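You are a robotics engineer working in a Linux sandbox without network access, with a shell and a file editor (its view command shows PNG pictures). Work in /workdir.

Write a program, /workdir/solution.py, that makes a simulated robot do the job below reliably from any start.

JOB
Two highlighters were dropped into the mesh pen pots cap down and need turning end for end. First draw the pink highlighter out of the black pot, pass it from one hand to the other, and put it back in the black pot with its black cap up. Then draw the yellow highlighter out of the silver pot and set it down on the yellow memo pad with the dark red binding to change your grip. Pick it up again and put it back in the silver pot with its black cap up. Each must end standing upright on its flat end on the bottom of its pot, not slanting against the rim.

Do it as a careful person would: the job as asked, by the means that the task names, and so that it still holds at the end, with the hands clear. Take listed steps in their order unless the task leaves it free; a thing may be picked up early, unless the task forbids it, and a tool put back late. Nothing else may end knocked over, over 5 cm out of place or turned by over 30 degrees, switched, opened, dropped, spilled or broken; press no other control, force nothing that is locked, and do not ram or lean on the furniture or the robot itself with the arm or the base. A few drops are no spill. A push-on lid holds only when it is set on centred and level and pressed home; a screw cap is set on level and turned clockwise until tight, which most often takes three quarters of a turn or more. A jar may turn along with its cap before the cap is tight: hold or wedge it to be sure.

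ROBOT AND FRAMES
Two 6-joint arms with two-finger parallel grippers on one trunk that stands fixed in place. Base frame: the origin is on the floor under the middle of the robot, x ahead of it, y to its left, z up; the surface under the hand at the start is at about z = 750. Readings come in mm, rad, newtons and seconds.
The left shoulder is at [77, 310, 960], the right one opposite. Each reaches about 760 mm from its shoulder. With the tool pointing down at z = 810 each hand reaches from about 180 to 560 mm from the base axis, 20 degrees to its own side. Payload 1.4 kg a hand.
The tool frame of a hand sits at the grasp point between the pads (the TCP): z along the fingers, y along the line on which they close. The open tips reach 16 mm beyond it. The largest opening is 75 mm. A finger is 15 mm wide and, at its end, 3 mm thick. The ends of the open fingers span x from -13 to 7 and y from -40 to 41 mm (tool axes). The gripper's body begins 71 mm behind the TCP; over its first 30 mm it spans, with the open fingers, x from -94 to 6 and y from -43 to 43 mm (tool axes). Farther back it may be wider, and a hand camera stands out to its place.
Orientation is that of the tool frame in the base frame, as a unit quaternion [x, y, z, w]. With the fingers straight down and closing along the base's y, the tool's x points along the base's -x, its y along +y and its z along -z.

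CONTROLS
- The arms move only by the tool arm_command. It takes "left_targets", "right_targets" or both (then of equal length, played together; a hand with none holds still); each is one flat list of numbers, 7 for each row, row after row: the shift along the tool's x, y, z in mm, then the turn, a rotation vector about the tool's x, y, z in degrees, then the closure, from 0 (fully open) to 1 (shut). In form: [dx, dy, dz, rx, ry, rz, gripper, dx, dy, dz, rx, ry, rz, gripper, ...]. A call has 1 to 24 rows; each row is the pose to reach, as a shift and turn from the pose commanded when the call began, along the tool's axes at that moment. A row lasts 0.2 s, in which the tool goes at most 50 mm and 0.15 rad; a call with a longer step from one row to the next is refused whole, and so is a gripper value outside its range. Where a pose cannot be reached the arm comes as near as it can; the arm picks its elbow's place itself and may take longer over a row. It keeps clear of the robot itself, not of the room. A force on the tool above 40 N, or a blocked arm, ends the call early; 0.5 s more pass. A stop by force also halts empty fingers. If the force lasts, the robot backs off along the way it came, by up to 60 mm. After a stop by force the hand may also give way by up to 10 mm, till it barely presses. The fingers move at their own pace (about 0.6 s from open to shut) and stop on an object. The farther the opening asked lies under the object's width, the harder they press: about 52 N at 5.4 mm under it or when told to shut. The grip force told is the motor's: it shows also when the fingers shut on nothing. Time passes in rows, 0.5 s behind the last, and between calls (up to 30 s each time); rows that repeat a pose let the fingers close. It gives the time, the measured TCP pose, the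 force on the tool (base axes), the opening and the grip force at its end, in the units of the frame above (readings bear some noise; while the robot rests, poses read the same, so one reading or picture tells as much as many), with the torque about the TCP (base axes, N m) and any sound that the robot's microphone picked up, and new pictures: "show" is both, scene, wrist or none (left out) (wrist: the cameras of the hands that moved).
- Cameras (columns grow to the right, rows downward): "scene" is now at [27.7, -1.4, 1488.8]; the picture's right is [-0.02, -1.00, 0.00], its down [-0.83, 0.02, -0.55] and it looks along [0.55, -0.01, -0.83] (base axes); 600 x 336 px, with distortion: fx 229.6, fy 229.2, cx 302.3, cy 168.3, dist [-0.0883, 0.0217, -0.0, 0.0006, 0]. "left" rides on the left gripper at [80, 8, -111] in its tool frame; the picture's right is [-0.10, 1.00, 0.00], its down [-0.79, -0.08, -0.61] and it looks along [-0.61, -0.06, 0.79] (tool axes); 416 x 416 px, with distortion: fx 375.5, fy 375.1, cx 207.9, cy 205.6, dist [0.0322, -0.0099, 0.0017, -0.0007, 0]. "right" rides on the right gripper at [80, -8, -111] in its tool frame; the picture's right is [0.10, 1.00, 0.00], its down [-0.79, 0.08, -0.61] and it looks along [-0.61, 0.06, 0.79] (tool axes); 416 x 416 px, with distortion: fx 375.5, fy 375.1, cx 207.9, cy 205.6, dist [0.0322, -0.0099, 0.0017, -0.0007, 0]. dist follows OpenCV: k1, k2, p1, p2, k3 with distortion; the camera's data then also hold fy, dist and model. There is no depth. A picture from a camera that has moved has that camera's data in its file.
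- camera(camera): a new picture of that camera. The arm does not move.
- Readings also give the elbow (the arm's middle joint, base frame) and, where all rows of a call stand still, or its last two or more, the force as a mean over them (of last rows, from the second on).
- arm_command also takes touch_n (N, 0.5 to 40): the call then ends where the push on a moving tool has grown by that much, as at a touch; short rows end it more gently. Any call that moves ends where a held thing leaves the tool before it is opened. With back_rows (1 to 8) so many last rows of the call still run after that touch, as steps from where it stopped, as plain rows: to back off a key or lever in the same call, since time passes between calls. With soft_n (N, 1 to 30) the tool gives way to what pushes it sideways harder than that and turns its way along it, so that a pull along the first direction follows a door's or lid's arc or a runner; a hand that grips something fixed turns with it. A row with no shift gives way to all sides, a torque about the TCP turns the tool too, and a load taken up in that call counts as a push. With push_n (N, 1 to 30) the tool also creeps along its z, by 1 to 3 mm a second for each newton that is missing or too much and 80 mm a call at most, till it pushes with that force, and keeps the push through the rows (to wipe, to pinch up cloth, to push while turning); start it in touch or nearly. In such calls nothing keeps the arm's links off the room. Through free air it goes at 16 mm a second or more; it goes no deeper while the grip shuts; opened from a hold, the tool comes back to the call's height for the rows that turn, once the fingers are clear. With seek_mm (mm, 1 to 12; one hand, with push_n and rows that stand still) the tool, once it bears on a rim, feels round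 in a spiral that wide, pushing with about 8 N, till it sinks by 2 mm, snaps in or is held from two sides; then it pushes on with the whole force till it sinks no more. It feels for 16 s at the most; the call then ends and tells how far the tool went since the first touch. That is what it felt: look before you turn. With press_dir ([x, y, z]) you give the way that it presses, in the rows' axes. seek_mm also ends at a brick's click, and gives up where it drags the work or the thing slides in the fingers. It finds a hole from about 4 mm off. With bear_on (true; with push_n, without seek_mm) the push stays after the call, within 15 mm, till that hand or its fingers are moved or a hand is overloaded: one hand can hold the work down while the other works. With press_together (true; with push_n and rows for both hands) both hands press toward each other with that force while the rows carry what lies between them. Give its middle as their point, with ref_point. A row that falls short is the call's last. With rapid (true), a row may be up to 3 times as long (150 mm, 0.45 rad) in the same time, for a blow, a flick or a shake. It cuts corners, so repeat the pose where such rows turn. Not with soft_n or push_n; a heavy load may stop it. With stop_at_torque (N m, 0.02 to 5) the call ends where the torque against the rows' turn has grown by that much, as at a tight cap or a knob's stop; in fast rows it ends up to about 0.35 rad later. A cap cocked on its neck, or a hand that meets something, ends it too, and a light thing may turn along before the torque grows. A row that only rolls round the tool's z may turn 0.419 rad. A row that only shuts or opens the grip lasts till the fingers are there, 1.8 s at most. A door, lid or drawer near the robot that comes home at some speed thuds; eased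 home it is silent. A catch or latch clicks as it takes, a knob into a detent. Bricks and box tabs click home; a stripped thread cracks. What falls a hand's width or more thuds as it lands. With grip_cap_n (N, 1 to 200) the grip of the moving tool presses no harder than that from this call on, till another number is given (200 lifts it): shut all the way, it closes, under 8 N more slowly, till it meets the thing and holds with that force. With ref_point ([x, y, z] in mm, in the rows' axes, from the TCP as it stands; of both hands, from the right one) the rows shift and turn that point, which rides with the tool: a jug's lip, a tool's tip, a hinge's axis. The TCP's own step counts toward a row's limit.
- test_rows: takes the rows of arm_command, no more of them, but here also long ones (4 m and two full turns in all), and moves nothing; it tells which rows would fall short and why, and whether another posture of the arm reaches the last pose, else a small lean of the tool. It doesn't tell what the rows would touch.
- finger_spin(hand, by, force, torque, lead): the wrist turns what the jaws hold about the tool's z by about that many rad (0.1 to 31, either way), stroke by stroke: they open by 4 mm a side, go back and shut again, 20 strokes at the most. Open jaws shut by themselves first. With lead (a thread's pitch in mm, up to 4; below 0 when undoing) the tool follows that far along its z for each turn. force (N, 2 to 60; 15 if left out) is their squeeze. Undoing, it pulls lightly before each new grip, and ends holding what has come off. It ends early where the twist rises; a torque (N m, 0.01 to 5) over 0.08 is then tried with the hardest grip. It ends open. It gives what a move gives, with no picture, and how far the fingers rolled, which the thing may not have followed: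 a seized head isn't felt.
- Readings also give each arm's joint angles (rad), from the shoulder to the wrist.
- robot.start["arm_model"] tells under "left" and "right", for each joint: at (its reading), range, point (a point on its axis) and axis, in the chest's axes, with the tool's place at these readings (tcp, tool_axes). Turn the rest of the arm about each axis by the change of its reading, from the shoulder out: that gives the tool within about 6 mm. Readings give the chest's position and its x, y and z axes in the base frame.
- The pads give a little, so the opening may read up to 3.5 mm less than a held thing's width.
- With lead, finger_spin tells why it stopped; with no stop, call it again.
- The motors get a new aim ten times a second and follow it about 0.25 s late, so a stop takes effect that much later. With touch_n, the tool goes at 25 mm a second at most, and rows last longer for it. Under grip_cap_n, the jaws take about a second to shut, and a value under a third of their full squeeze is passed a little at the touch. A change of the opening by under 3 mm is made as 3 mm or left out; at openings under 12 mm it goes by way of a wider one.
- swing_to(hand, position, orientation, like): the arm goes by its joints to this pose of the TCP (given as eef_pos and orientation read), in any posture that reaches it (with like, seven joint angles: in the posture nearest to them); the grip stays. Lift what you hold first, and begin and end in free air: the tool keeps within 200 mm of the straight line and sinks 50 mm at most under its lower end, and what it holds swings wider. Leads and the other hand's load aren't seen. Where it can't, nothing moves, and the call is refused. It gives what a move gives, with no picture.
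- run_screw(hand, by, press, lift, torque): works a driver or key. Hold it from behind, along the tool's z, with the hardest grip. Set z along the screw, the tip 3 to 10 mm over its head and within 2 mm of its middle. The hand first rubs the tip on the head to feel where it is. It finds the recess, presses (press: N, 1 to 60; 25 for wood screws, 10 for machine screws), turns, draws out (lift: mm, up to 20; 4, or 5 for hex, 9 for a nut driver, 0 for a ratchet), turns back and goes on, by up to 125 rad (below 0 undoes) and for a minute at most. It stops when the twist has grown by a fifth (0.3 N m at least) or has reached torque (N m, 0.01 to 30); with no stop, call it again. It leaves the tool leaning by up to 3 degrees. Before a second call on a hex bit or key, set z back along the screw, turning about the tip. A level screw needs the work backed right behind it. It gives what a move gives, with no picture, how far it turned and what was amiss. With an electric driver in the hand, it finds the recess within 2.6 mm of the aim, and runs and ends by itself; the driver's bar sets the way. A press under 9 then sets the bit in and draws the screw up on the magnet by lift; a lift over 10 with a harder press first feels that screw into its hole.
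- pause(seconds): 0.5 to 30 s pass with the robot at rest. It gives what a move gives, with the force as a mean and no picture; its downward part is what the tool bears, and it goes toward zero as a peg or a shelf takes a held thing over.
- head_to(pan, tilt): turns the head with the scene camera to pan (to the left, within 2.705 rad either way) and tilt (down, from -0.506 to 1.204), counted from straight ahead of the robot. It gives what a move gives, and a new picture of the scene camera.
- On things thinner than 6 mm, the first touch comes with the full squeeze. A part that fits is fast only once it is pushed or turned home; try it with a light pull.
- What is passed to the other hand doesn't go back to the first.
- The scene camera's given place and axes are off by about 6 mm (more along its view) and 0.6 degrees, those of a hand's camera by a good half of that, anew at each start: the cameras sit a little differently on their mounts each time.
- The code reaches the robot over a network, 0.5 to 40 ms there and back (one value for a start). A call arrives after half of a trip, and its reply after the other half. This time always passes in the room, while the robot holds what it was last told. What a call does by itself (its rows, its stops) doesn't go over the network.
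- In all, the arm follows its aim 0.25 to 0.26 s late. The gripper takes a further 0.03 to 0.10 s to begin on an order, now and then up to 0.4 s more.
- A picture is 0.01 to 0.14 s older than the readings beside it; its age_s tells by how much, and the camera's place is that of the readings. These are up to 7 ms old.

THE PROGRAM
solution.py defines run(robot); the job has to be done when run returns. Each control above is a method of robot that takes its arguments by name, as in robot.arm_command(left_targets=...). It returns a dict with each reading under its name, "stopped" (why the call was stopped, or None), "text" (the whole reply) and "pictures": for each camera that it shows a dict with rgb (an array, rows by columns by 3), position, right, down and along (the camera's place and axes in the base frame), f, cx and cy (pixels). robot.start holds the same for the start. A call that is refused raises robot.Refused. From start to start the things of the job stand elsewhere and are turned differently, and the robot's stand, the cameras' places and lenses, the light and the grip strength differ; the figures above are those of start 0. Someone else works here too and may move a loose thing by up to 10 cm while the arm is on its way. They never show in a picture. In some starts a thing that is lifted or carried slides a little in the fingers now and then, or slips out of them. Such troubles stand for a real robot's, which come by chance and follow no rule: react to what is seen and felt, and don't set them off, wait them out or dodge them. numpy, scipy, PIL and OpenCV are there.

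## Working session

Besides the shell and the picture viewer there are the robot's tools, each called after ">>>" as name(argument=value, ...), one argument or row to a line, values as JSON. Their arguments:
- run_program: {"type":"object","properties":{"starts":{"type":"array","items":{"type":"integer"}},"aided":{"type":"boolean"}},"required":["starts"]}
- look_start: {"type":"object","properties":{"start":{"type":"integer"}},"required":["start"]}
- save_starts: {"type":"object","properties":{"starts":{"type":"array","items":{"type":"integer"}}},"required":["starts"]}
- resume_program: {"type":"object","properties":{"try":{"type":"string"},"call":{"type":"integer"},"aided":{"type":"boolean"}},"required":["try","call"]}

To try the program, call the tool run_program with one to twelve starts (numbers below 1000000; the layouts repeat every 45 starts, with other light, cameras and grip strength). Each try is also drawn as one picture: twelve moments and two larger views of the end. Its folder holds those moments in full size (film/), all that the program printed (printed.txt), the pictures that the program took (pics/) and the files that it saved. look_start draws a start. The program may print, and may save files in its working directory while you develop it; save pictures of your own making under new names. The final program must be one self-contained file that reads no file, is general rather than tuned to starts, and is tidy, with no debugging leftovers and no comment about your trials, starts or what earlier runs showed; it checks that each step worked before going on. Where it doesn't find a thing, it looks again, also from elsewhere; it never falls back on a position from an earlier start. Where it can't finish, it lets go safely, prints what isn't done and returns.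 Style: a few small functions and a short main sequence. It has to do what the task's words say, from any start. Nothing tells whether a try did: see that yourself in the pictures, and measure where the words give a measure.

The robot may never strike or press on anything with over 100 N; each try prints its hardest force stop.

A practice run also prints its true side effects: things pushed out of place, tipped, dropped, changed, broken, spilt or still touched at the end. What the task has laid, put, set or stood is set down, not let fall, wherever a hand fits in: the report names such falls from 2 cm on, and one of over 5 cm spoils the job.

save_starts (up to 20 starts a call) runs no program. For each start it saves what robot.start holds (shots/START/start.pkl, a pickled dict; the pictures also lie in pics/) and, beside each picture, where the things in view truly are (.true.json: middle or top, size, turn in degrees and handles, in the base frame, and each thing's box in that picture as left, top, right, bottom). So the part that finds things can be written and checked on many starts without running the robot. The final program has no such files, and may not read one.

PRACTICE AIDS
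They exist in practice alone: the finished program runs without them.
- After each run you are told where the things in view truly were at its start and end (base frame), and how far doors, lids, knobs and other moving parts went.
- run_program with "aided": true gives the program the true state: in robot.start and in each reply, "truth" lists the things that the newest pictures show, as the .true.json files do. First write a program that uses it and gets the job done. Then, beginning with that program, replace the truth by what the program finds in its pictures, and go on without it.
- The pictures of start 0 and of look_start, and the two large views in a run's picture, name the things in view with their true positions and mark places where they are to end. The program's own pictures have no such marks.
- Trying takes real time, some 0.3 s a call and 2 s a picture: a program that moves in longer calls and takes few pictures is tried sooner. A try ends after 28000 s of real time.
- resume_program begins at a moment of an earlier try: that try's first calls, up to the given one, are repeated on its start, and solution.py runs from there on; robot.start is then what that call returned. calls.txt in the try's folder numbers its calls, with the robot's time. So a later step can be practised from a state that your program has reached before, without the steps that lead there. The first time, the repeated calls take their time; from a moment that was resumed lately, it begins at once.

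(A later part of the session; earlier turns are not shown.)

```bash
cd /workdir/dev/src; cat a_geometry.py b_vision.py
```

```text
"""Turn two highlighters end for end in their pen pots.

The hand cameras first calibrate both arms on the pad and the pots. Each highlighter is then
taken through its steps one at a time, and every step starts from what is seen and felt.
Lengths are in mm and angles in rad; poses are 4x4 matrices, or arrays of them, in the base frame.
"""
from contextlib import suppress
from itertools import islice

import cv2
import numpy as np
from scipy.spatial.distance import cdist
from scipy.spatial.transform import Rotation

X, Y, Z = np.eye(3)
DEG = np.pi / 180
TABLE = 750.0
PAD_HALF, PAD_TOP, BINDING = np.array([52.5, 74.0]), 8.0, 22.2  # the binding lies along +y
POT_FLOOR, POT_RIM, POT_WALL, POT_RADIUS = 4.0, 98.0, 38.0, 41.0
PEN_LENGTH, PEN_BARREL, PEN_RADIUS = 128.5, 92.5, 7.5  # z runs from the flat end to the cap
POT_OF = {"pink": "black pot", "yellow": "silver pot"}


class Setback(Exception):
    """A step did not work."""


# ---------------------------------------------------------------- geometry

def norm(v):
    return np.linalg.norm(v, axis=-1)


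def unit(v):
    return v / np.maximum(norm(v), 1e-9)[..., None]


def along(amount, axis):
    return np.asarray(amount, float)[..., None] * axis


def circle(n):
    angle = np.arange(n) * 2 * np.pi / n
    return along(np.cos(angle), X) + along(np.sin(angle), Y)


def grid(*axes):
    return np.stack(np.meshgrid(*axes, indexing="ij"), -1).reshape(-1, len(axes)).astype(float)


def rigid(shift=(0, 0, 0), turn=(0, 0, 0)):
    """Poses from shifts and rotation vectors."""
    shift, turn = np.broadcast_arrays(shift, turn)
    pose = np.zeros(shift.shape[:-1] + (4, 4))
    rotation = Rotation.from_rotvec(np.array(turn, float).reshape(-1, 3)).as_matrix()
    pose[..., :3, :3] = rotation.reshape(shift.shape[:-1] + (3, 3))
    pose[..., :3, 3], pose[..., 3, 3] = shift, 1
    return pose


def spins(n):
    return rigid(turn=along(np.arange(n) * 2 * np.pi / n, Z))


def frame(origin, z, near_x=(0.8, 0.6, 0.01)):
    """Poses from an origin and a z axis, with x as near as it can be to near_x."""
    origin, z, near_x = np.broadcast_arrays(origin, unit(z), near_x)
    y = unit(np.cross(z, near_x))
    pose = rigid(origin)
    pose[..., :3, :3] = np.stack([np.cross(y, z), y, z], -1)
    return pose


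def inverse(pose):
    return np.linalg.inv(pose)


def apply(pose, points):
    return points @ pose[..., :3, :3].swapaxes(-1, -2) + pose[..., None, :3, 3]


def between(a, b):
    """Shift and rotation vector that lead from a to b, in the axes of a."""
    step = inverse(a) @ b
    return np.concatenate([step[..., :3, 3], Rotation.from_matrix(step[..., :3, :3]).as_rotvec()], -1)


def pen_point(pen, distance=PEN_LENGTH / 2):
    return pen[..., :3, 3] + distance * pen[..., :3, 2]


def minimise(misfit, x, sigma, outlier, steps=3):
    """Gauss-Newton with a Cauchy loss, and a Gaussian prior around zero."""
    for _ in range(steps):
        r = misfit(x)
        jacobian = np.stack([misfit(x + dx) - r for dx in np.diag(sigma * 1e-3)], 1) * 1e3
        weighted = jacobian.T / (1 + (r / outlier) ** 2)
        x = x - sigma * np.linalg.solve(weighted @ jacobian + np.eye(len(x)), weighted @ r + x / sigma)
    return x


# ---------------------------------------------------------------- vision

WOOD = np.float32([100, 78, 42])
# For each surface: a feature of (r, g, b) that rises across its edge, from outside to inside.
EDGE = {
    "pink": lambda r, g, b: np.clip(np.minimum(r - g, 0.3 * r + 0.7 * b - g), 0, 60),
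    "yellow": lambda r, g, b: np.clip(g - 1.4 * b - 0.2 * r, 0, 60) + np.clip(g - 0.62 * r - 0.38 * b, 0, 25),
    "dark": lambda r, g, b: -np.maximum(r, g).clip(None, 90),
    "pad": lambda r, g, b: g / 2,
    "black pot": lambda r, g, b: -np.clip(np.maximum(r - b, 0.8 * (g - 110)), -25, 90),
    "silver pot": lambda r, g, b: -np.clip(np.maximum(r - b, 0.8 * (g - 170)), -25, 90),
}
# For each surface: margins by which (r, g, b), as shares of their sum s, pass for its colour.
COLOUR = {
    "pink": lambda r, g, b, s: [(r - g - 0.07) / 0.05, (b - g - 0.04) / 0.03, (s - 70) / 40],
    "yellow": lambda r, g, b, s: [(g - 0.62 * r - 0.38 * b - 0.07) / 0.06, (1.3 * r - g) / 0.03, (s - 100) / 40],
    "dark": lambda r, g, b, s: [(150 - s) / 50],
    "pad": lambda r, g, b, s: [(0.29 - b) / 0.02, (b - 0.16) / 0.02, (g - 0.9 * r) / 0.02, (s - 260) / 50],
    "binding": lambda r, g, b, s: [(r - g - 0.08) / 0.04, (b - 0.8 * g) / 0.03],
    "black pot": lambda r, g, b, s: [(b - 0.26) / 0.05, (230 - s) / 60],
    "silver pot": lambda r, g, b, s: [(b - 0.27) / 0.05, (s - 180) / 50, (640 - s) / 60],
}
STAR = unit(grid(*[[-1, 0, 1]] * 3))


def camera_pose(picture):
    return frame(picture["position"], np.array(picture["along"], float), picture["right"])


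def wood_colours(rgb):
    """A sample of the pixels that show the desk: the reddest of the brown and yellow ones."""
    pixels = cv2.blur(rgb, (5, 5))[::6, ::6].reshape(-1, 3) + np.float32(1)
    r, g, b = pixels.T
    warm = pixels[(r > 1.4 * b) & (g > 1.25 * b) & (r > 25)]
    redness = warm[:, 0] / warm[:, 1]
    return warm[redness > 0.9 * np.percentile(np.r_[redness, 1], 80)]


class Camera:
    """Balances the colours of one camera's pictures on the wood that it has seen so far."""

    def __init__(self):
        self.wood, self.views = WOOD[None], []

    def view(self, picture, pose):
        self.wood = np.r_[self.wood, wood_colours(picture["rgb"])]
        self.views.append(View(picture, pose, picture["rgb"] * (WOOD / np.median(self.wood, 0))))
        return self.views[-1]


class View:
    """A colour-balanced image, with its lens and the pose that it was taken from."""

    def __init__(self, lens, pose, image):
        self.lens, self.pose, self.image = lens, pose, image.astype(np.float32)
        self.hidden = np.zeros(image.shape[:2], np.uint8)

    def project(self, points):
        local = (points - self.pose[:3, 3]) @ self.pose[:3, :3]
        depth = np.maximum(local[..., 2], 1)
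        x, y = local[..., 0] / depth, local[..., 1] / depth
        k1, k2, p1, p2, k3 = self.lens["dist"]
        rr = np.minimum(x * x + y * y, 3)
        k = 1 + rr * (k1 + rr * (k2 + rr * k3))
        u = x * k + 2 * p1 * x * y + p2 * (rr + 2 * x * x)
        v = y * k + 2 * p2 * x * y + p1 * (rr + 2 * y * y)
        return np.stack([self.lens["f"] * u + self.lens["cx"], self.lens["fy"] * v + self.lens["cy"]], -1)

    def hide(self, centres, radii):
        """Mark the hull of these spheres as covered."""
        points = (centres[:, None] + radii[:, None, None] * STAR).reshape(-1, 3)
        points = points[(points - self.pose[:3, 3]) @ self.pose[:3, 2] > 20]
        if len(points):
            cv2.fillConvexPoly(self.hidden, cv2.convexHull(self.project(points).round().astype(np.int32)), 1)

    def read(self, plane, pixels):
        """Values at the pixels; NaN outside the picture and where it is covered."""
        plane = np.where(self.hidden, np.float32(np.nan), plane)
        parts = np.array_split(pixels.astype(np.float32), len(pixels) // 30000 + 1)
        return np.vstack([cv2.remap(plane, part, None, cv2.INTER_LINEAR, borderValue=np.nan) for part in parts])

    def likeness(self, colour, points):
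        """How well the colour at the points fits, from -1 to 1; NaN where they are not seen."""
        soft = cv2.GaussianBlur(self.image, (0, 0), self.lens["f"] / 300)
        total = soft.sum(-1) + 1
        margin = np.min(COLOUR[colour](*cv2.split(soft / total[..., None]), total), 0)
        return self.read(cv2.GaussianBlur(margin.clip(-1, 1), (0, 0), 1), self.project(points))

    def edges(self, surface, points, outward, reach):
        """The strongest edge within reach of each outline point: pixel, normal and weight."""
        pixel = self.project(points)
        tangent = unit(self.project(points + 0.5 * unit(np.cross(outward, points - self.pose[:3, 3]))) - pixel)
        normal = tangent[:, ::-1] * [1, -1]
        normal *= np.sign(np.sum((self.project(points + 0.5 * outward) - pixel) * normal, 1))[:, None]
        steps = np.arange(-reach - 1, reach + 1.1, 0.5)
        plane = cv2.GaussianBlur(EDGE[surface](*cv2.split(self.image)), (0, 0), 0.7)
        line = pixel[:, None] + steps[:, None] * normal[:, None]
        profile = np.mean([self.read(plane, line + k * tangent[:, None]) for k in range(-2, 3)], 0)
        drop, steps = np.nan_to_num(profile[:, :-2] - profile[:, 2:]), steps[1:-1]
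        best = np.argmax(drop * np.exp(-0.5 * (steps / reach) ** 2), 1).clip(1, len(steps) - 2)
        a, b, c = (drop[np.arange(len(best)), best + k] for k in (-1, 0, 1))
        offset = steps[best] + np.clip(0.25 * (a - c) / np.minimum(a - 2 * b + c, -1e-6), -0.5, 0.5)
        return pixel + offset[:, None] * normal, normal, np.clip((b - 2) / 8, 0, 1)


# Outlines are lists of (points, outward directions) in a thing's axes, as seen from an eye.

def silhouette(points, tangent, outward, eye):
    normal = unit(np.cross(tangent, points - eye))
    return points, normal * np.sign(np.sum(normal * outward, -1))[:, None]


def band(eye, radius, height, half_width, half_height, n, sense=1):
    radial = circle(n)
    points, normal = silhouette(radius * radial + height * Z, np.cross(Z, radial), sense * radial, eye)
    across = np.tanh(4 * np.sum(normal * radial, 1))[:, None] * radial
    return points + half_width * across + along(half_height * np.tanh(4 * normal[:, 2]), Z), normal


def flanks(eye, radius, heights):
    angles = np.arctan2(eye[1], eye[0]) + np.arccos(radius / max(norm(eye[:2]), radius)) * np.array([-1, 1])
    sides = along(np.cos(angles), X) + along(np.sin(angles), Y)
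    return [(radius * side + along(heights, Z), np.tile(side, (len(heights), 1))) for side in sides]


def pen_end(eye, height, sense, facing):
    """The near (facing 1) or far (facing -1) half of a circle round the pen."""
    radial = apply(frame((0, 0, 0), Z, facing * eye), circle(24)[np.arange(-4, 5)])
    return silhouette(PEN_RADIUS * radial + height * Z, np.cross(Z, radial), sense * Z, eye)


def pot_outline(eye):
    return [band(eye, 39.4, 92.6, 1.65, 3.15, 60), band(eye, 39.4, 92.6, 1.65, 3.15, 40, -1),
            band(eye, 40.0, 4.2, 1.3, 4.2, 60)] + flanks(eye, 39.7, np.linspace(15, 82, 10))


def pad_outline(eye):
    corners = np.c_[[[1, 1], [-1, 1], [-1, -1], [1, -1]] * PAD_HALF, [PAD_TOP] * 4]
    corners[:2, 1] -= BINDING
    return [silhouette(np.linspace(a, b, 22)[1:-1], b - a, np.cross(b - a, Z), eye)
            for a, b in zip(corners, np.roll(corners, -1, 0))]


def barrel_outline(eye):
    return flanks(eye, PEN_RADIUS, np.linspace(3, PEN_BARREL - 3, 22)) + [
        pen_end(eye, 0, -1, np.sign(eye[2])), pen_end(eye, PEN_BARREL, 1, 1)]


def cap_outline(eye):
    return flanks(eye, PEN_RADIUS, np.linspace(PEN_BARREL + 3, PEN_LENGTH - 5, 7))


def finger_outline(eye):
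    lines = (([6.2, 40.5, 13], [6.2, 43, -2], Y), ([-5.8, 37.5, 12], [-22.8, 37.5, -5], -Y),
             ([6.2, 38.3, 14], [6.2, 39.7, 14], Z))
    return [silhouette(np.linspace(a, b, 10) * mirror, np.subtract(b, a) * mirror, outward * mirror, eye)
            for a, b, outward in lines for mirror in ([1, 1, 1], [1, -1, 1])]


OUTLINES = {"pad": {"pad": pad_outline}, "fingers": {"dark": finger_outline},
            **{pot: {pot: pot_outline} for pot in POT_OF.values()},
            **{pen: {pen: barrel_outline, "dark": cap_outline} for pen in POT_OF}}


def trace(view, name, pose, reach):
    """A thing's outline points, with the pixel, normal and weight of the edge found near each."""
    parts = []
    for surface, outline in OUTLINES[name].items():
        points, outward = map(np.vstack, zip(*outline((inverse(pose) @ view.pose)[:3, 3])))
        parts.append((points, *view.edges(surface, apply(pose, points), outward @ pose[:3, :3].T, reach)))
    return [np.concatenate(column) for column in zip(*parts)]


def fit(views, name, pose, axes, shift, turn, reaches=(8, 5, 3, 2, 2)):
    """Move a pose until its outline lies on the edges; also gives the share of it that then does.

    It shifts and turns in the given axes by about the given amounts. The result holds for the
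    first view: the others may be a little out of place, and edges may look a little wide.
    """
    sigma = np.r_[np.ones(3) * shift, np.ones(3) * turn, np.tile([1.5, 1.5, 1.5, 0.15], len(views))]
    sigma[6:9] = 1e-3
    x, local = np.zeros(len(sigma)), inverse(axes) @ pose

    def seen(x, k):
        return rigid(x[6 + 4 * k:9 + 4 * k]) @ axes @ rigid(x[:3], x[3:6]) @ local

    def gaps(x):
        return np.concatenate([np.sum((views[k].project(apply(seen(x, k), points)) - pixel) * normal, 1) + x[9 + 4 * k]
                               for k, (points, pixel, normal, _) in enumerate(traces)])

    for reach in reaches:
        traces = [trace(view, name, seen(x, k), reach) for k, view in enumerate(views)]
        weight = np.concatenate([entry[-1] for entry in traces])
        x = minimise(lambda x: weight * gaps(x), x, sigma, reach / 4)
    return seen(x, 0), np.mean(weight * (abs(gaps(x)) < 1))


def probes(name):
    """Points in a thing's axes, each set with a colour and how much it counts for or against.

    The x axis of a round thing faces the camera.
    """
    if name in POT_OF:
        barrel = np.linspace(4, 88, 12)
        return [(name, grid([0], [-3.5, 0, 3.5], barrel), 0.5), (name, grid([0], [-12, 12], barrel[::2]), -0.35),
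                (name, along([-12, 104], Z), -0.15), ("dark", along([102, 112, 122], Z), 0.1)]
    if name == "pad":
        beside = np.r_[grid([-62, 62], [-60, -10, 40], [0]), grid([-40, 0, 40], [-84, 62], [0])]
        return [("pad", grid([-44, 0, 44], [-66, -10, 44], [PAD_TOP]), 0.35), ("pad", beside, -0.45),
                ("binding", grid([-42, 0, 42], [63], [PAD_TOP]), 0.2)]
    half = circle(24)[np.arange(-6, 7)]
    beside = np.r_[49 * half, -49 * half + 96 * Z, grid([0], [-49, 49], [25, 50, 75])]
    return [(name, 39.4 * circle(32) + 92.6 * Z, 0.25), (name, np.r_[34 * circle(12), 18 * circle(6)] + 4 * Z, 0.25),
            (name, beside, -0.5)]


def scores(views, name, poses):
    """How well the colours in the views fit each pose: 1 at best, 0 for an even surface."""
    total = 0
    for view in views:
        origins = poses[:, :3, 3]
        facing = poses if name == "pad" else frame(origins, poses[:, :3, 2], view.pose[:3, 3] - origins)
        for colour, points, weight in probes(name):
            total = total + weight * np.nan_to_num(view.likeness(colour, apply(facing, points))).mean(1)
    return total / len(views)


def showing(view, colour, points, radius=0):
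    """The points that show this colour around them, 400 at most."""
    likeness = np.nan_to_num(view.likeness(colour, points[:, None] + radius * circle(8))).mean(1)
    points = points[likeness > max(0.5 * likeness.max(), 0)]
    return points[::len(points) // 400 + 1]
```

```bash
cd /workdir/dev/src; cat c_arms.py d_desk.py
```

```text
# ---------------------------------------------------------------- arms

LOW = np.array([-2.583, -1.535, 0.49, -1.535, 0.2, -2.059])
HIGH = np.array([3.019, 2.059, 2.8, 1.535, 2.94, 2.059])
FRICTION = np.array([0.11, 0.38, 0.22, 0.15, 0.25, 0.19]) * DEG  # how far each joint trails its aim
# Spread of an arm's errors: joint offsets, wrist sag, base shift, base tilt, camera turn.
ERRORS = np.r_[np.array([0.8, 1.1, 1.1, 2.2, 2.2, 2.4, 0.7]) * DEG, 4, 4, 2, [0.7 * DEG] * 2, [0.35 * DEG] * 3]
FLANGE = frame([166.3, 0, -44], X, -Z)
WIDE, AJAR, LOOSE, SHUT = 75.0, 40.0, 18.0, 0.0  # openings of the fingers
STANDOFF = 75.0  # how far from a grip the hand begins and ends its straight way
# Spheres that fill a finger (x, z, radius) and the rest of the hand (x, y, z, radius).
FINGER = np.array([[4.5, 14.3, 1.7], [-1.5, 14.3, 1.7], [4.5, 8, 2.3], [-7.5, 8, 2.3], [4, 1, 3], [-13, 1, 3],
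                   [3, -10, 4.5], [-23, -10, 4.5], [1, -22, 7], [-35, -22, 7], [-2, -38, 11], [-28, -38, 11],
                   [-54, -38, 11], [-5, -54, 14], [-35, -54, 14], [-62, -54, 14], [-82, -54, 12]])
PALM = np.r_[grid([-74, -44, -14], [-24, 24], [-80], [30]), grid([-44], [0], [-115, -145, -170], [40])]
STALK = np.array([[15, 0, -140, 18], [42, 0, -140, 18], [68, 0, -138, 18], [88, 0, -120, 32]])
WRIST = np.array([[0, 0, 0, 48], [45, 0, 0, 48], [74, 0, 75, 45]])
FOREARM, UPPER_ARM = grid([60, 120, 180], [0], [55], [50]), grid([0], [0], [130, 200, 264], [55])
LIGHT = np.array([1, 0, 0, 1, 1, 1])  # the joints that bear little weight; the others move in jerks
MM_AND_DEGREES = np.repeat([1, 1 / DEG], 3)


def links(side, q):
    """Poses of the shoulder, the elbow, the wrist and the tool at these joint angles."""
    a, b, c, d, e, f = np.moveaxis(q, -1, 0)
    shoulder = rigid([60, 300 * side, 960], along(-side * a, Z)) @ rigid(20 * X, along(b, Y))
    elbow = shoulder @ rigid(264 * Z, along(c - np.pi / 2, Y))
    wrist = elbow @ rigid([245, 0, 60], along(d, Y))
    hand = wrist @ rigid(74 * X, along(side * (e - np.pi / 2), Z)) @ rigid(turn=along(-side * f, X))
    return shoulder, elbow, wrist, hand @ FLANGE


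def joints_for(side, tool):
    """Joint angles for tool poses; the elbow comes out straight where they are too far."""
    hand = tool @ inverse(FLANGE)
    x, y, z = np.moveaxis(hand[..., :3, 3] - [60, 300 * side, 960], -1, 0)
    yaw = np.arctan2(y, x)
    m = rigid(turn=along(-yaw, Z)) @ hand
    pitch, swing = np.arctan2(-m[..., 2, 0], m[..., 0, 0]), np.arcsin(m[..., 1, 0].clip(-1, 1))
    out, up = np.hypot(x, y) - 20 - 74 * np.cos(pitch), z + 74 * np.sin(pitch)
    upper, fore = 264, np.hypot(245, 60)
    bend = np.arccos(np.clip((out ** 2 + up ** 2 - upper ** 2 - fore ** 2) / (2 * upper * fore), -1, 1))
    b = np.arctan2(out, up) - np.arctan2(fore * np.sin(bend), upper + fore * np.cos(bend))
    c = bend + np.arctan2(60, 245)
    return np.stack([-side * yaw, b, c, pitch - b - c + np.pi / 2, np.pi / 2 + side * swing,
                     side * np.arctan2(m[..., 1, 2], m[..., 1, 1])], -1)


def fingers(opening):
    """For each finger: spheres (x, y, z, radius) that fill it, in the tool's axes."""
    x, z, radius = FINGER.T
    return [np.c_[x, sign * (opening / 2 + radius), z, radius] for sign in (-1, 1)]


def slack(q):
    return np.minimum(q - LOW, HIGH - q)


class Arm:
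    """One arm. Its q are joint readings; its poses are true ones, after the errors found so far."""

    def __init__(self, robot, name, side):
        self.robot, self.name, self.side, self.camera = robot, name, side, Camera()
        self.errors, self.opening = np.zeros(len(ERRORS)), WIDE
        self.held = None  # the pose of a held pen, in the tool's axes
        self.claims = []  # postures that the other arm has to leave room for
        self.shunned = []  # postures in which something went wrong
        self.retreat = None  # the pose in free air that the hand goes straight to from a tight place
        self.read(robot.start)
        self.aim, self.lead, self.trim = self.q, np.zeros(6), np.zeros(6)
        self.mount = inverse(self.pose()) @ camera_pose(robot.start["pictures"][name])

    def read(self, reply):
        self.q, self.gap = np.delete(reply[self.name + "_joint angles"], 2), reply[self.name + "_finger_gap"]

    def way_home(self, points):
        """The level way from the points to the axis of the shoulder."""
        return ([60, 300 * self.side, 0] - points) * [1, 1, 0]

    def base(self):
        pivot = rigid([60, 300 * self.side, 920])
        return pivot @ rigid(self.errors[7:10], [*self.errors[10:12], 0]) @ inverse(pivot)

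    def offsets(self, q):
        return self.errors[:6] + along(self.errors[6] * np.sin(q[..., 1:4].sum(-1)), np.eye(6)[3])

    def frames(self, q):
        return self.base() @ np.array(links(self.side, q + self.offsets(q)))

    def pose(self, q=None):
        return self.frames(self.q if q is None else q)[-1]

    def eye(self, q):
        return self.pose(q) @ rigid(turn=self.errors[12:]) @ self.mount

    def solve(self, tool):
        q = joints_for(self.side, inverse(self.base()) @ tool)
        return q - self.offsets(q - self.errors[:6])

    def parts(self, q, opening):
        """The arm as groups of spheres (centres, radii), the two fingers first."""
        shoulder, elbow, wrist, tool = self.frames(q)
        groups = [(tool, spheres) for spheres in (*fingers(opening), PALM, STALK)]
        groups += [(wrist, WRIST), (elbow, FOREARM), (shoulder, UPPER_ARM)]
        return [(apply(pose, spheres[:, :3]), spheres[:, 3]) for pose, spheres in groups]

    def spheres(self, q, opening, held=None):
        parts = self.parts(q, opening)
        if held is not None:
            parts.append((apply(self.pose(q) @ held, along(np.linspace(4, PEN_LENGTH - 4, 9), Z)), np.full(9, 9.0)))
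        return np.concatenate([centres for centres, _ in parts], -2), np.concatenate([radii for _, radii in parts])

    def self_room(self, q):
        """How far the hand stays from the chest and from its own shoulder and upper arm."""
        shoulder, _, _, tool = self.frames(q)
        hand = np.r_[PALM, STALK, [[0, 0, 0, 30], [-44, 0, -220, 48]]]
        centres = apply(tool, hand[:, :3])
        local = apply(inverse(shoulder), centres)
        from_arm = norm(local - along(local[..., 2].clip(-100, 264), Z)) - 70
        return (np.minimum(from_arm, norm((abs(centres[..., :2]) - [120, 170]).clip(0))) - hand[:, 3]).min(-1)

    def call(self, control, aims, **options):
        rows = between(links(self.side, self.aim)[-1], links(self.side, np.array(aims))[-1]) * MM_AND_DEGREES
        for before, turn in zip(rows[:, 3:], rows[1:, 3:]):
            turn -= 360 * unit(turn) * (turn @ before < -1e4)  # carry on past half a turn
        rows = np.c_[rows, np.full(len(rows), 1 - self.opening / WIDE)]
        try:
            return control(**{self.name + "_targets": rows.ravel().tolist()}, **options)
        except self.robot.Refused as why:
            raise Setback(f"the {self.name} arm refused a move: {why}") from why

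    def allows(self, path):
        return "fall short" not in self.call(self.robot.test_rows, path[::-2][::-1])["text"]

    def send(self, aims, show="none"):
        """One move of the arm; it raises a setback after a stop, a short row or a slip."""
        reply = self.call(self.robot.arm_command, aims, show=show)
        self.read(reply)
        self.aim = aims[-1]
        short = "out of reach" in reply["text"] or abs(self.aim - self.q).max() > 10 * DEG
        trouble = reply["stopped"] or short and "it fell short"
        if trouble:
            self.aim, self.trim = self.q, np.zeros(6)
        if self.held is not None and self.gap < PEN_RADIUS:
            self.held, trouble = None, "the pen slipped out"
        if trouble:
            raise Setback(f"{self.name} arm: {trouble}")
        return reply

    def follow(self, path, pace):
        """Go through finely spaced postures, leading the friction, by about pace mm a row."""
        aims = [self.aim]
        for q, step in zip(path, np.diff(np.vstack([self.q, path]), axis=0)):
            self.lead = np.clip(self.lead + 8 * step, -FRICTION, FRICTION)
            aims.append(q + self.lead + self.trim)
        tools = links(self.side, np.array(aims))[-1]
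        steps = between(tools[:-1], tools[1:])
        swings = abs(np.diff(aims, axis=0)).max(1)
        effort = np.max([norm(steps[:, :3]) / pace, norm(steps[:, 3:]) / 0.14, swings / 0.15], 0)
        effort = np.r_[0, np.cumsum(effort + 1e-6)]
        marks = np.r_[np.linspace(0, effort[-1], int(effort[-1]) + 2)[1:], effort[-1]]
        rows = np.stack([np.interp(marks, effort, joint) for joint in np.transpose(aims)], 1)
        for part in np.array_split(rows, len(rows) // 22 + 1):
            self.send(part)

    def glide(self, tool, pace=20, tolerance=3.0):
        """Go straight to a pose, then make up for what the soft joints leave undone."""
        start = self.pose()
        steps = np.linspace(0, between(start, tool), 30)[1:]
        path = self.solve(start @ rigid(steps[:, :3], steps[:, 3:]))
        if slack(path[-1]).min() < -0.02 or abs(np.diff(path, axis=0)).max() > 0.1:
            raise Setback(f"the {self.name} hand cannot go straight there")
        self.follow(path, pace)
        for _ in range(6):
            miss = between(self.pose(), tool) * MM_AND_DEGREES
            if norm(miss) < tolerance:
                break
            jacobian = (between(self.pose(), self.pose(self.q + np.diag(LIGHT) / 1e3)) * MM_AND_DEGREES).T * 1e3
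            step = np.linalg.pinv(jacobian, 1e-6) @ miss
            if norm(miss - jacobian @ step) > 0.85 * tolerance:
                step = 0.7 * (path[-1] - self.q)
                self.trim = self.trim + 0.8 * step
            before, self.lead = self.lead, np.clip(self.lead + 3 * step, -FRICTION, FRICTION)
            self.send(self.aim + along([0.5, 1, 1], 0.8 * step + self.lead - before))

    def withdraw(self):
        if self.retreat is not None:
            tool, self.retreat = self.retreat, None
            self.glide(tool, tolerance=10)

    def grip(self, opening):
        self.opening = opening
        self.send([self.aim] * 2)

    def let_go(self, *openings):
        """Open by these stages, and back off along the fingers."""
        self.held, self.claims, self.retreat = None, [], self.pose() @ rigid(-STANDOFF * Z)
        for opening in openings:
            self.grip(opening)
        self.withdraw()


# ---------------------------------------------------------------- the desk, and ways across it

FAR = 5000
# Boxes (low corner, high corner) that the arms stay out of: the desk's sides and back, the trunk.
KEEP_OUT = np.array([[[-FAR, 400, 0], [FAR, FAR, 930]], [[-FAR, 540, 0], [FAR, FAR, FAR]],
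                     [[250, -FAR, 0], [FAR, -470, 1100]], [[720, -FAR, 0], [FAR, FAR, 1000]],
                     [[-FAR, -170, 0], [70, 170, FAR]]])
RANDOM = np.random.default_rng(0)


def distance_to(name, pose, points):
    local = (points - pose[:3, 3]) @ pose[:3, :3]
    if name == "pad":
        return norm((abs(local) - [*PAD_HALF, PAD_TOP]).clip(0))
    radius, half = (PEN_RADIUS, PEN_LENGTH / 2) if name in POT_OF else (POT_RADIUS, POT_RIM / 2)
    return np.hypot((norm(local[..., :2]) - radius).clip(0), (abs(local[..., 2] - half) - half).clip(0))


def distance_to_spheres(centres, radii, points):
    parts = np.array_split(points.reshape(-1, 3), points.size // 30000 + 1)
    return np.concatenate([(cdist(part, centres) - radii).min(1) for part in parts]).reshape(points.shape[:-1])


def cheapest(cost, what):
    """The index of the lowest cost."""
    if not np.isfinite(cost).any():
        raise Setback(f"there is no way to {what}")
    return np.unravel_index(np.argmin(cost), np.shape(cost))


class Desk:
    """The two arms, and what is known of the things before them."""

    def __init__(self, robot):
        self.robot, self.camera = robot, Camera()
        self.arms = left, right = Arm(robot, "left", 1), Arm(robot, "right", -1)
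        left.other, right.other = right, left
        self.calibrated = False  # until then, the arms stay high above the desk
        self.things = {}  # poses of the pad, the pots and the pens that no hand holds
        self.sightings = []  # (name, arm, its joints, the thing's pose in its camera's axes)
        self.homes = {}  # where a pot belongs that has been carried nearer
        self.takers = {}  # the arm that a pen has been passed to
        self.just_laid = False  # whether a pen has just been laid down
        self.laid = False  # whether the yellow pen has rested on the pad

    def distances(self, points, other):
        """From the points to the desk, the zones, each thing and, if one is given, the other arm."""
        yield points[..., 2] - (TABLE if self.calibrated else TABLE + 125)
        for low, high in KEEP_OUT:
            yield norm(np.maximum(low - points, points - high).clip(0))
        for name, pose in self.things.items():
            yield distance_to(name, pose, points)
        for q in [other.q] + other.claims if other else []:
            yield distance_to_spheres(*other.spheres(q, other.gap, other.held), points) - 15

    def room(self, arm, q, opening, held=None, other=None):
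        """For the robot itself and for each obstacle: how far the arm stays from it."""
        centres, radii = arm.spheres(q, opening, held)
        return np.array([arm.self_room(q)] + [(gap - radii).min(-1) for gap in self.distances(centres, other)])

    def rate(self, arm, tools, opening=AJAR, margin=0, other=None):
        """The cost of tool poses: it rises near joint limits and obstacles, and is infinite beyond."""
        q, cost = arm.solve(tools), np.full(tools.shape[:-2], np.inf)
        within = slack(q).min(-1) > 0.06
        if within.any():
            room = self.room(arm, q[within], opening, None, other) - margin
            strain = np.exp(-slack(q[within]) / 0.2).sum(-1) + np.exp(-room.clip(0) / 5).sum(0)
            strain += sum(6 * np.exp(-(norm(q[within] - posture) / 0.2) ** 2) for posture in arm.shunned)
            cost[within] = np.where(room.min(0) > 0, strain, np.inf)
        return cost

    def rate_visits(self, arm, tools, lift, opening=AJAR):
        """The cost of reaching tool poses along the fingers, and of lifting from there."""
        cost = np.zeros(tools.shape[:-2])
        for stops in (tools, tools @ rigid(-20 * Z), tools @ rigid(-STANDOFF * Z), rigid(lift) @ tools):
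            possible = np.isfinite(cost)
            cost[possible] += self.rate(arm, stops[possible], opening)
        return cost

    def routes(self, arm, goal):
        """Clear ways to a posture: first the direct one, then wider and wider detours."""
        def room(q):
            return self.room(arm, q, max(arm.opening, arm.gap), arm.held, arm.other)

        ends = room(np.array([arm.q, goal]))
        for count, spread in [(1, 0)] + [(40, spread) for spread in np.geomspace(0.12, 0.9, 12)]:
            corners = np.tile(np.linspace(arm.q, goal, 4), (count, 1, 1))
            corners[:, 1:3] += spread * (RANDOM.normal(size=(count, 1, 6)) + 0.5 * RANDOM.normal(size=(count, 2, 6)))
            corners[:, 1:3] = corners[:, 1:3].clip(LOW + 0.03, HIGH - 0.03)
            paths = np.concatenate([np.linspace(corners[:, k], corners[:, k + 1], 12, axis=1) for k in range(3)], 1)
            tips = arm.pose(paths)[..., :3, 3]
            gone = np.cumsum(norm(np.diff(tips, axis=1, prepend=tips[:, :1])), 1)
            need = np.minimum(ends[:, :1, None] - 2 + 0.15 * gone, ends[:, 1:, None] - 2 + 0.15 * (gone[:, -1:] - gone))
            clear = (room(paths) > need.clip(None, 25)).all((0, 2))
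            if clear.any():
                yield paths[clear][norm(np.diff(paths[clear], axis=1)).sum(1).argmin()]

    def travel(self, arm, tool):
        goal = arm.solve(tool)
        path = next(filter(arm.allows, self.routes(arm, goal)), None)
        if path is None:
            arm.shunned.append(goal)
            raise Setback(f"the {arm.name} arm finds no clear way")
        arm.trim = np.zeros(6)
        arm.follow(path, 45)

    def park(self, arm):
        tool = frame([320, 380 * arm.side, 1040], np.array([0.3, 0, -1]), -X)
        if abs(arm.solve(tool) - arm.q).max() > 0.15:
            self.travel(arm, tool)

    def calibrate(self):
        """Find the arms' errors with which everything sighted stands level on the desk, and still."""
        names, arms, q, seen = (np.array(column) for column in zip(*self.sightings))
        pairs = [pair for name in set(names) for pair in zip(*[np.flatnonzero(names == name)[k:] for k in (0, 1)])]
        before, after = np.array(pairs, int).reshape(-1, 2).T
        pad = names == "pad"

        def sighted(errors):
            for arm, own in zip(self.arms, errors.reshape(2, -1)):
                arm.errors = own
            return np.where((arms == self.arms[0])[:, None, None], *[arm.eye(q) for arm in self.arms]) @ seen

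        def misfit(errors):
            poses = sighted(errors)
            moved = poses[after] - poses[before]
            tilt = poses[:, :2, 2] / np.where(pad, 0.25 * DEG, 0.6 * DEG)[:, None]
            turned = moved[pad[after], :2, 0] / (0.25 * DEG)
            return np.r_[tilt.ravel(), poses[:, 2, 3] - TABLE, moved[:, :2, 3].ravel(), turned.ravel()]

        errors = np.concatenate([arm.errors for arm in self.arms])
        for outlier in (8, 4, 2):
            errors = minimise(misfit, errors, np.tile(ERRORS, 2), outlier)
        for name, pose in zip(names, sighted(errors)):
            self.things[name] = frame([*pose[:2, 3], TABLE], Z, pose[:3, 0])
```

```bash
cd /workdir/dev/src; cat e_looking.py g_main.py
```

```text
# ---------------------------------------------------------------- looking

DESK = grid(np.arange(170, 740, 5), np.arange(-440, 440, 5), [TABLE])
FLIP = rigid(PEN_LENGTH * Z, np.pi * X)
CLOSE_UP = (18, 12, 8, 5, 3, 2, 2)  # how many pixels to search for edges, step by step, in near views
BOX = grid([-1, 1], [-1, 1], [0, 1])
EXTENT = {"pad": BOX * [*PAD_HALF, PAD_TOP], **{pot: BOX * [36, 36, POT_RIM] for pot in POT_OF.values()},
          **{pen: BOX * [22, 22, PEN_LENGTH] for pen in POT_OF}}


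def hide_arm(view, arm, within, margin):
    for centres, radii in arm.parts(arm.q, arm.gap):
        near = norm(centres - view.pose[:3, 3]) < within
        view.hide(centres[near], radii[near] + margin)


def snapshot(arm, target):
    """A view by a hand's camera, less what the arms cover of things as near as the target."""
    picture = arm.send([arm.aim], "wrist")["pictures"][arm.name]
    view = arm.camera.view(picture, arm.eye(arm.q))
    for centres, radii in arm.parts(arm.q, max(arm.gap, 2 * PEN_RADIUS + 2))[:3]:
        view.hide(centres, radii)
    hide_arm(view, arm.other, norm(target - view.pose[:3, 3]), 2)
    return view


def look_at(desk, arm, points, nearest=200, shun=lambda toward, q: 0):
    """Move a hand's camera to where it sees the points past its fingers, and take a view."""
    count, target = 4000, points.mean(0)
    rise, bearing = RANDOM.uniform(0.4, 1.4, count), RANDOM.uniform(0, 2 * np.pi, count)
    toward = np.c_[np.cos(rise) * np.cos(bearing), np.cos(rise) * np.sin(bearing), np.sin(rise)]
    distance = nearest + RANDOM.exponential(100, count)
    eyes = frame(target + along(distance, toward), -toward, RANDOM.normal(size=(count, 3)))
    eyes = eyes @ rigid(turn=along(RANDOM.uniform(-0.3, -0.05, count), X))
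    local = apply(inverse(eyes), points)
    across, down = abs(local[..., 0] / local[..., 2]), local[..., 1] / local[..., 2]
    framed = (across < 0.48) & (down > -0.48) & ((down < -0.13) | (across < 0.22) & (down < 0.3))
    rays = np.linspace(target + 80 * toward, eyes[:, :3, 3], 8)
    blocked = np.min(list(desk.distances(rays, arm.other))[1:], (0, 1)) < 12
    tools = eyes @ inverse(arm.mount)
    q = arm.solve(tools)
    arm.opening = WIDE
    cost = desk.rate(arm, tools, WIDE, 30, arm.other) + 8 * (1 - framed.mean(1)) + 6 * blocked
    cost += distance / 120 + 6 * (0.7 - toward[:, 2]).clip(0) + 0.3 * norm(q - arm.q) + shun(toward, q)
    desk.travel(arm, tools[cheapest(cost, "get a view")])
    return snapshot(arm, target)


def potted(desk, name, pen):
    return distance_to(POT_OF[name], desk.things[POT_OF[name]], pen_point(pen)) == 0


def lying(desk, middles, axes):
    """Poses of a pen that lies on the pad, on the desk, or from the desk up over the pad's edge."""
    middles, axes, half = middles * [1, 1, 0] + TABLE * Z, unit(axes * [1, 1, 0]), PEN_LENGTH / 2
    rise = slope = 0
    for edge in sorted(half * np.linspace(-1, 1, 33), key=abs, reverse=True):
        borne = distance_to("pad", desk.things["pad"], middles + edge * axes) == 0
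        rise = np.where(borne, PAD_TOP * half / (half + abs(edge)), rise)
        slope = np.where(borne, PAD_TOP * np.sign(edge) / (half + abs(edge)), slope)
    axes = unit(axes + along(slope, Z))
    return frame(middles + along(PEN_RADIUS + rise, Z) - half * axes, axes, Z)


def at_rest(desk, name, pen):
    """A measured pose, set down on what the pen evidently rests on."""
    flat, axis = lying(desk, pen_point(pen), pen[:3, 2]), pen[:3, 2]
    if norm(axis - flat[:3, 2]) < 2 * DEG and abs(pen_point(flat - pen)[2]) < 4:
        return flat
    lowest = pen_point(pen)[2] - PEN_LENGTH / 2 * abs(axis[2]) - 0.8 * PEN_RADIUS * norm(axis[:2])
    lift = TABLE + POT_FLOOR - lowest if potted(desk, name, pen) else 0
    return frame(pen[:3, 3] + np.clip(lift, -6, 6) * Z, axis, Z + X / 1e3)


def places(desk, name, view, near=DESK):
    """Poses in which a thing may rest: on these points of the desk or, for a pen, in its pot."""
    if name == "pad":
        middles = showing(view, name, near + PAD_TOP * Z, 38) - PAD_TOP * Z
        return (rigid(middles)[:, None] @ spins(36)).reshape(-1, 4, 4)
    if name not in POT_OF:
        return rigid(near)
    axes = circle(48)
    middles = showing(view, name, near + 12 * Z)[:, None] + (PEN_LENGTH - PEN_BARREL) / 2 * axes
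    feet = grid(*[np.linspace(-27, 27, 9)] * 2, [POT_FLOOR + 2])
    feet = feet[norm(feet[:, :2]) < 29][:, None]
    leaning, upright = frame(feet, 28.5 * axes + POT_RIM * Z - feet), rigid(feet - 2 * Z)
    in_pot = desk.things[POT_OF[name]] @ np.concatenate([leaning, upright], 1).reshape(-1, 4, 4)
    return np.r_[in_pot, in_pot @ FLIP, lying(desk, middles, axes).reshape(-1, 4, 4)]


def matches(views, name, poses, least):
    """The poses that fit the colours in the views well enough: the best first, and no two alike."""
    score = scores(views, name, poses) if len(poses) else np.zeros(1)
    ends = apply(poses, along([0, PEN_LENGTH], Z))
    while score.max() > least:
        best = score.argmax()
        yield poses[best]
        score[norm(ends - ends[best]).max(1) < 12] = 0


def best_match(views, name, poses, least):
    return next(matches(views, name, poses, least), None)


def around(point, radius):
    return DESK[norm((DESK - point)[:, :2]) < radius]


def sight(desk, arm, view, name, least=0.4):
    """Measure the pad or a pot in a hand's view, and calibrate the arms anew with it."""
    pose = best_match([view], name, places(desk, name, view, around(desk.things[name][:3, 3], 140)), 0.3)
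    if pose is None:
        return False
    tilt = 0.15 * DEG if desk.calibrated and name != "pad" else 4 * DEG
    pose, share = fit([view], name, pose, pose, 15, tilt, (14, 10, 7, 5, 3, 2, 2))
    if share < least:
        return False
    desk.sightings.append((name, arm, arm.q, inverse(view.pose) @ pose))
    desk.calibrate()
    view.pose = arm.eye(arm.q)
    return True


def inspect(desk, arm, name):
    """Measure the pad or a pot from a posture unlike those before."""
    before = [q for _, looker, q, _ in desk.sightings if looker is arm] or [arm.q + 9]
    view = look_at(desk, arm, apply(desk.things[name], EXTENT[name]), 280,
                   lambda toward, q: 6 * np.exp(-cdist(q, before).min(1)))
    return sight(desk, arm, view, name)


def inspect_pen(desk, arm, name):
    """Measure a pen that rests somewhere, and what it rests on, from two sides."""
    def shun(toward, q):
        axis = pen[:3, 2]
        earlier = [unit(np.cross(view.pose[:3, 3] - pen_point(pen), axis)) for view in views]
        sameness = sum((unit(np.cross(toward, axis)) @ side) ** 2 for side in earlier)
        return 6 * np.clip(sameness, 0.4, 1) + 3 * (toward @ axis) ** 2

    views, pot = [], POT_OF[name]
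    for _ in range(2):
        pen = desk.things[name]
        inside = potted(desk, name, pen)
        points = np.r_[apply(pen, EXTENT[name]), apply(desk.things[pot], EXTENT[pot])[:8 * inside]]
        views.insert(0, look_at(desk, arm, points, 220, shun))
        if inside and not sight(desk, arm, views[0], pot):
            return False
        starts = islice(matches(views, name, places(desk, name, views[0], around(pen_point(pen), 160)), 0.25), 6)
        fits = [fit(views, name, start, rigid(pen_point(start)), (4, 4, 0.5), 4 * DEG) for start in starts]
        if not fits:
            return False
        desk.things[name] = pen = max(fits, key=lambda result: result[1])[0]
    pen, share = fit(views, name, at_rest(desk, name, pen), rigid(pen_point(pen)), (3, 3, 0.5), 4 * DEG)
    desk.things[name] = at_rest(desk, name, pen)
    return share > 0.4


def head_view(desk, pan, tilt):
    for arm in desk.arms:
        desk.park(arm)
    picture = desk.robot.head_to(pan=pan, tilt=tilt)["pictures"]["scene"]
    view = desk.camera.view(picture, camera_pose(picture))
    for arm in desk.arms:
        hide_arm(view, arm, FAR, 12)
    return view


def wide_views(desk):
    """Views of the whole desk: by the head, then by the hands that are free."""
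    for pan, tilt in ((0.1, 1.0), (0.5, 0.85), (-0.3, 1.15)):
        yield head_view(desk, pan, tilt)
    for spot in grid([330, 540], [-220, 20, 260], [TABLE]):
        yield look_at(desk, free_arm(desk, spot), spot + BOX * [110, 110, 0], 330)


def free_arm(desk, point):
    """The nearer of the empty hands, with the other one out of its way."""
    arm = min(desk.arms, key=lambda arm: (arm.held is not None, -arm.side * point[1]))
    desk.park(arm.other)
    return arm


def locate(desk, name):
    """Measure a thing where it was last, or else search the desk for it."""
    def confirmed():
        arm = free_arm(desk, desk.things[name][:3, 3])
        return inspect_pen(desk, arm, name) if name in POT_OF else inspect(desk, arm, name)

    if name in desk.things and confirmed():
        return
    for view in wide_views(desk):
        if name in POT_OF:
            guess(desk, view, POT_OF[name])
        if guess(desk, view, name) and confirmed():
            return
    raise Setback(f"no sign of: {name}")


def guess(desk, view, name):
    pose = best_match([view], name, places(desk, name, view), 0.25 if name in POT_OF else 0.5)
    if pose is not None and (name not in desk.things or name in POT_OF or norm((desk.things[name] - pose)[:3, 3]) > 30):
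        desk.things[name] = pose
    return pose is not None


def watch_resting(view, name, pen, pinch):
    """Correct the pose of a resting pen, across the line of sight of the hand that reaches for it."""
    sight_line = frame(pinch, pinch - view.pose[:3, 3], pen[:3, 2])
    lengthwise, sideways, away = sight_line[:3, :3].T
    shifts = np.linspace(-10, 10, 21)
    poses = rigid(along(shifts, sideways)) @ pen
    score = scores([view], name, poses) - 0.005 * abs(shifts)
    seen, share = fit([view], name, poses[score.argmax()], sight_line, (3, 2, 0.3), 0.3 * DEG, CLOSE_UP)
    by_width, _ = fit([view], name, seen, sight_line, (3, 2, 40), 0.3 * DEG, CLOSE_UP[1:])
    if score.max() < 0.08 or pen_point(seen - by_width) @ away > 22:
        raise Setback(f"the {name} pen is not where it was")
    slide = pen_point(seen - pen) @ lengthwise  # trusted little, as a rim can hide the pen's end
    return rigid((slide.clip(-1.3, 1.3) - slide) * lengthwise) @ seen if share > 0.08 else pen


def watch_held(holder, name, lookers):
    """The pose of a held pen, as the first of these hands sees it."""
    views = [snapshot(arm, pen_point(holder.pose() @ holder.held)) for arm in lookers]
    centred = frame(holder.held[:3, 3] * [1, 0, 1], holder.held[:3, 2] * [1, 0, 1], holder.held[:3, 0])
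    pen, grip = holder.pose() @ centred, holder.pose() @ rigid(8 * Z)
    changes = grid(np.linspace(-50, 50, 41) * DEG, np.linspace(-24, 24, 17), [-3, 0, 3])
    swivel, slide, offset = changes.T
    poses = grip @ rigid(along(offset, Y), along(swivel, Y)) @ inverse(grip) @ pen @ rigid(along(slide, Z))
    slid = poses[np.argmax(scores(views, name, poses) - abs(changes) @ [0.1, 0.002, 0.005])]
    fits = [fit(views, name, start, grip, (3, 1, 3), np.array([0.5, 3, 0.5]) * DEG, CLOSE_UP) for start in (pen, slid)]
    pen, share = fits[int(fits[1][1] > fits[0][1] + 0.06)]
    if share < 0.12:
        raise Setback(f"the {name} pen does not show in the hand")
    held = inverse(holder.pose()) @ pen
    holder.held = frame(held[:3, 3], held[:3, 2], np.cross(Y, held[:3, 2]))
    return pen


def find_camera(arm):
    """Correct the place of a hand's camera by where the open fingers show in its views."""
    views = arm.camera.views
    blend = View(views[0].lens, arm.mount, np.mean([view.image for view in views], 0))
    tool, share = fit([blend], "fingers", np.eye(4), np.eye(4), 4, 0.3 * DEG, (24, 16, 10, 6, 3, 2, 2))
    if share > 0.5:
        arm.mount = inverse(tool) @ arm.mount


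def survey(desk):
    """Find everything roughly, then calibrate each arm by looking at it from several postures."""
    for view in wide_views(desk):
        if all([name in desk.things or guess(desk, view, name) for name in ("pad", *POT_OF.values())]):
            break
    else:
        raise Setback("the pad and the pots were not all found")
    for name in POT_OF:
        desk.things[name] = desk.things[POT_OF[name]] @ rigid(POT_FLOOR * Z)
        guess(desk, view, name)
    for arm in desk.arms:
        taken = sum(looker is arm for _, looker, _, _ in desk.sightings)
        for name in ("pad", "pad", "silver pot", "pad", "black pot", "pad")[min(taken, 5):]:
            desk.park(arm.other)
            if not (inspect(desk, arm, name) or inspect(desk, arm, name)):
                locate(desk, name)
        find_camera(arm)
        desk.calibrate()
    desk.calibrated = True
    return True


# ---------------------------------------------------------------- the job

def stands(desk, name):
    return desk.things[name][2, 2] > np.cos(4 * DEG) and potted(desk, name, desk.things[name])


def on_pad(desk, pen):
    middle = pen_point(inverse(desk.things["pad"]) @ pen)
    return bool(np.all(abs(middle - PAD_TOP * Z) < [*PAD_HALF - 10, 2 * PEN_RADIUS]))


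def recover(desk):
    """Take the hands out of tight places."""
    for arm in desk.arms:
        arm.claims = []
        with suppress(Setback):
            if arm.retreat is not None and arm.held is None:
                arm.grip(max(arm.opening, 26))
            arm.withdraw()


def persist(desk, rounds, step, *args):
    """Repeat a step, whatever setbacks it meets, until it says that its work is done; give the count."""
    for count in range(rounds):
        try:
            if step(desk, *args):
                return count
        except Setback as why:
            print(f"Setback: {why}")
            recover(desk)
    raise Setback("there were too many setbacks")


def advance(desk, name):
    """Take the next step with a pen; True once it is seen standing cap up in its pot."""
    for arm in desk.arms:
        if arm.held is not None:
            go_on(desk, arm, name)
            return False
    if desk.just_laid:
        locate(desk, "pad")
    locate(desk, name)
    if desk.just_laid and name == "yellow":
        desk.laid |= on_pad(desk, desk.things[name])
    desk.just_laid = False
    if may_stand(desk, name) and stands(desk, name):
        return True
    pick(desk, name)
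    return False


def empty_hands(desk, name):
    for arm in desk.arms:
        if arm.held is not None:
            put_aside(desk, arm, name)
    return True


def turn_over(desk, name):
    """See a pen through its steps, and give their count. Whatever happens, the hands end empty."""
    try:
        return persist(desk, 30, advance, name)
    finally:
        persist(desk, 5, empty_hands, name)


def run(robot):
    desk, undone = Desk(robot), set(POT_OF)
    try:
        persist(desk, 5, survey)
        # Work on one pen can upset the other, so the job ends only on a pen that needs nothing more.
        for name in list(POT_OF) * 3:
            undone.add(name)
            steps = turn_over(desk, name)
            undone.remove(name)
            if steps == 0:
                break
        print("Both highlighters stand cap up in their pots.")
    except Setback as why:
        print(f"Stopped, as {why}. Not turned over: the {' and the '.join(sorted(undone))} highlighter.")
    for arm in desk.arms:
        with suppress(Setback):
            desk.park(arm)
```

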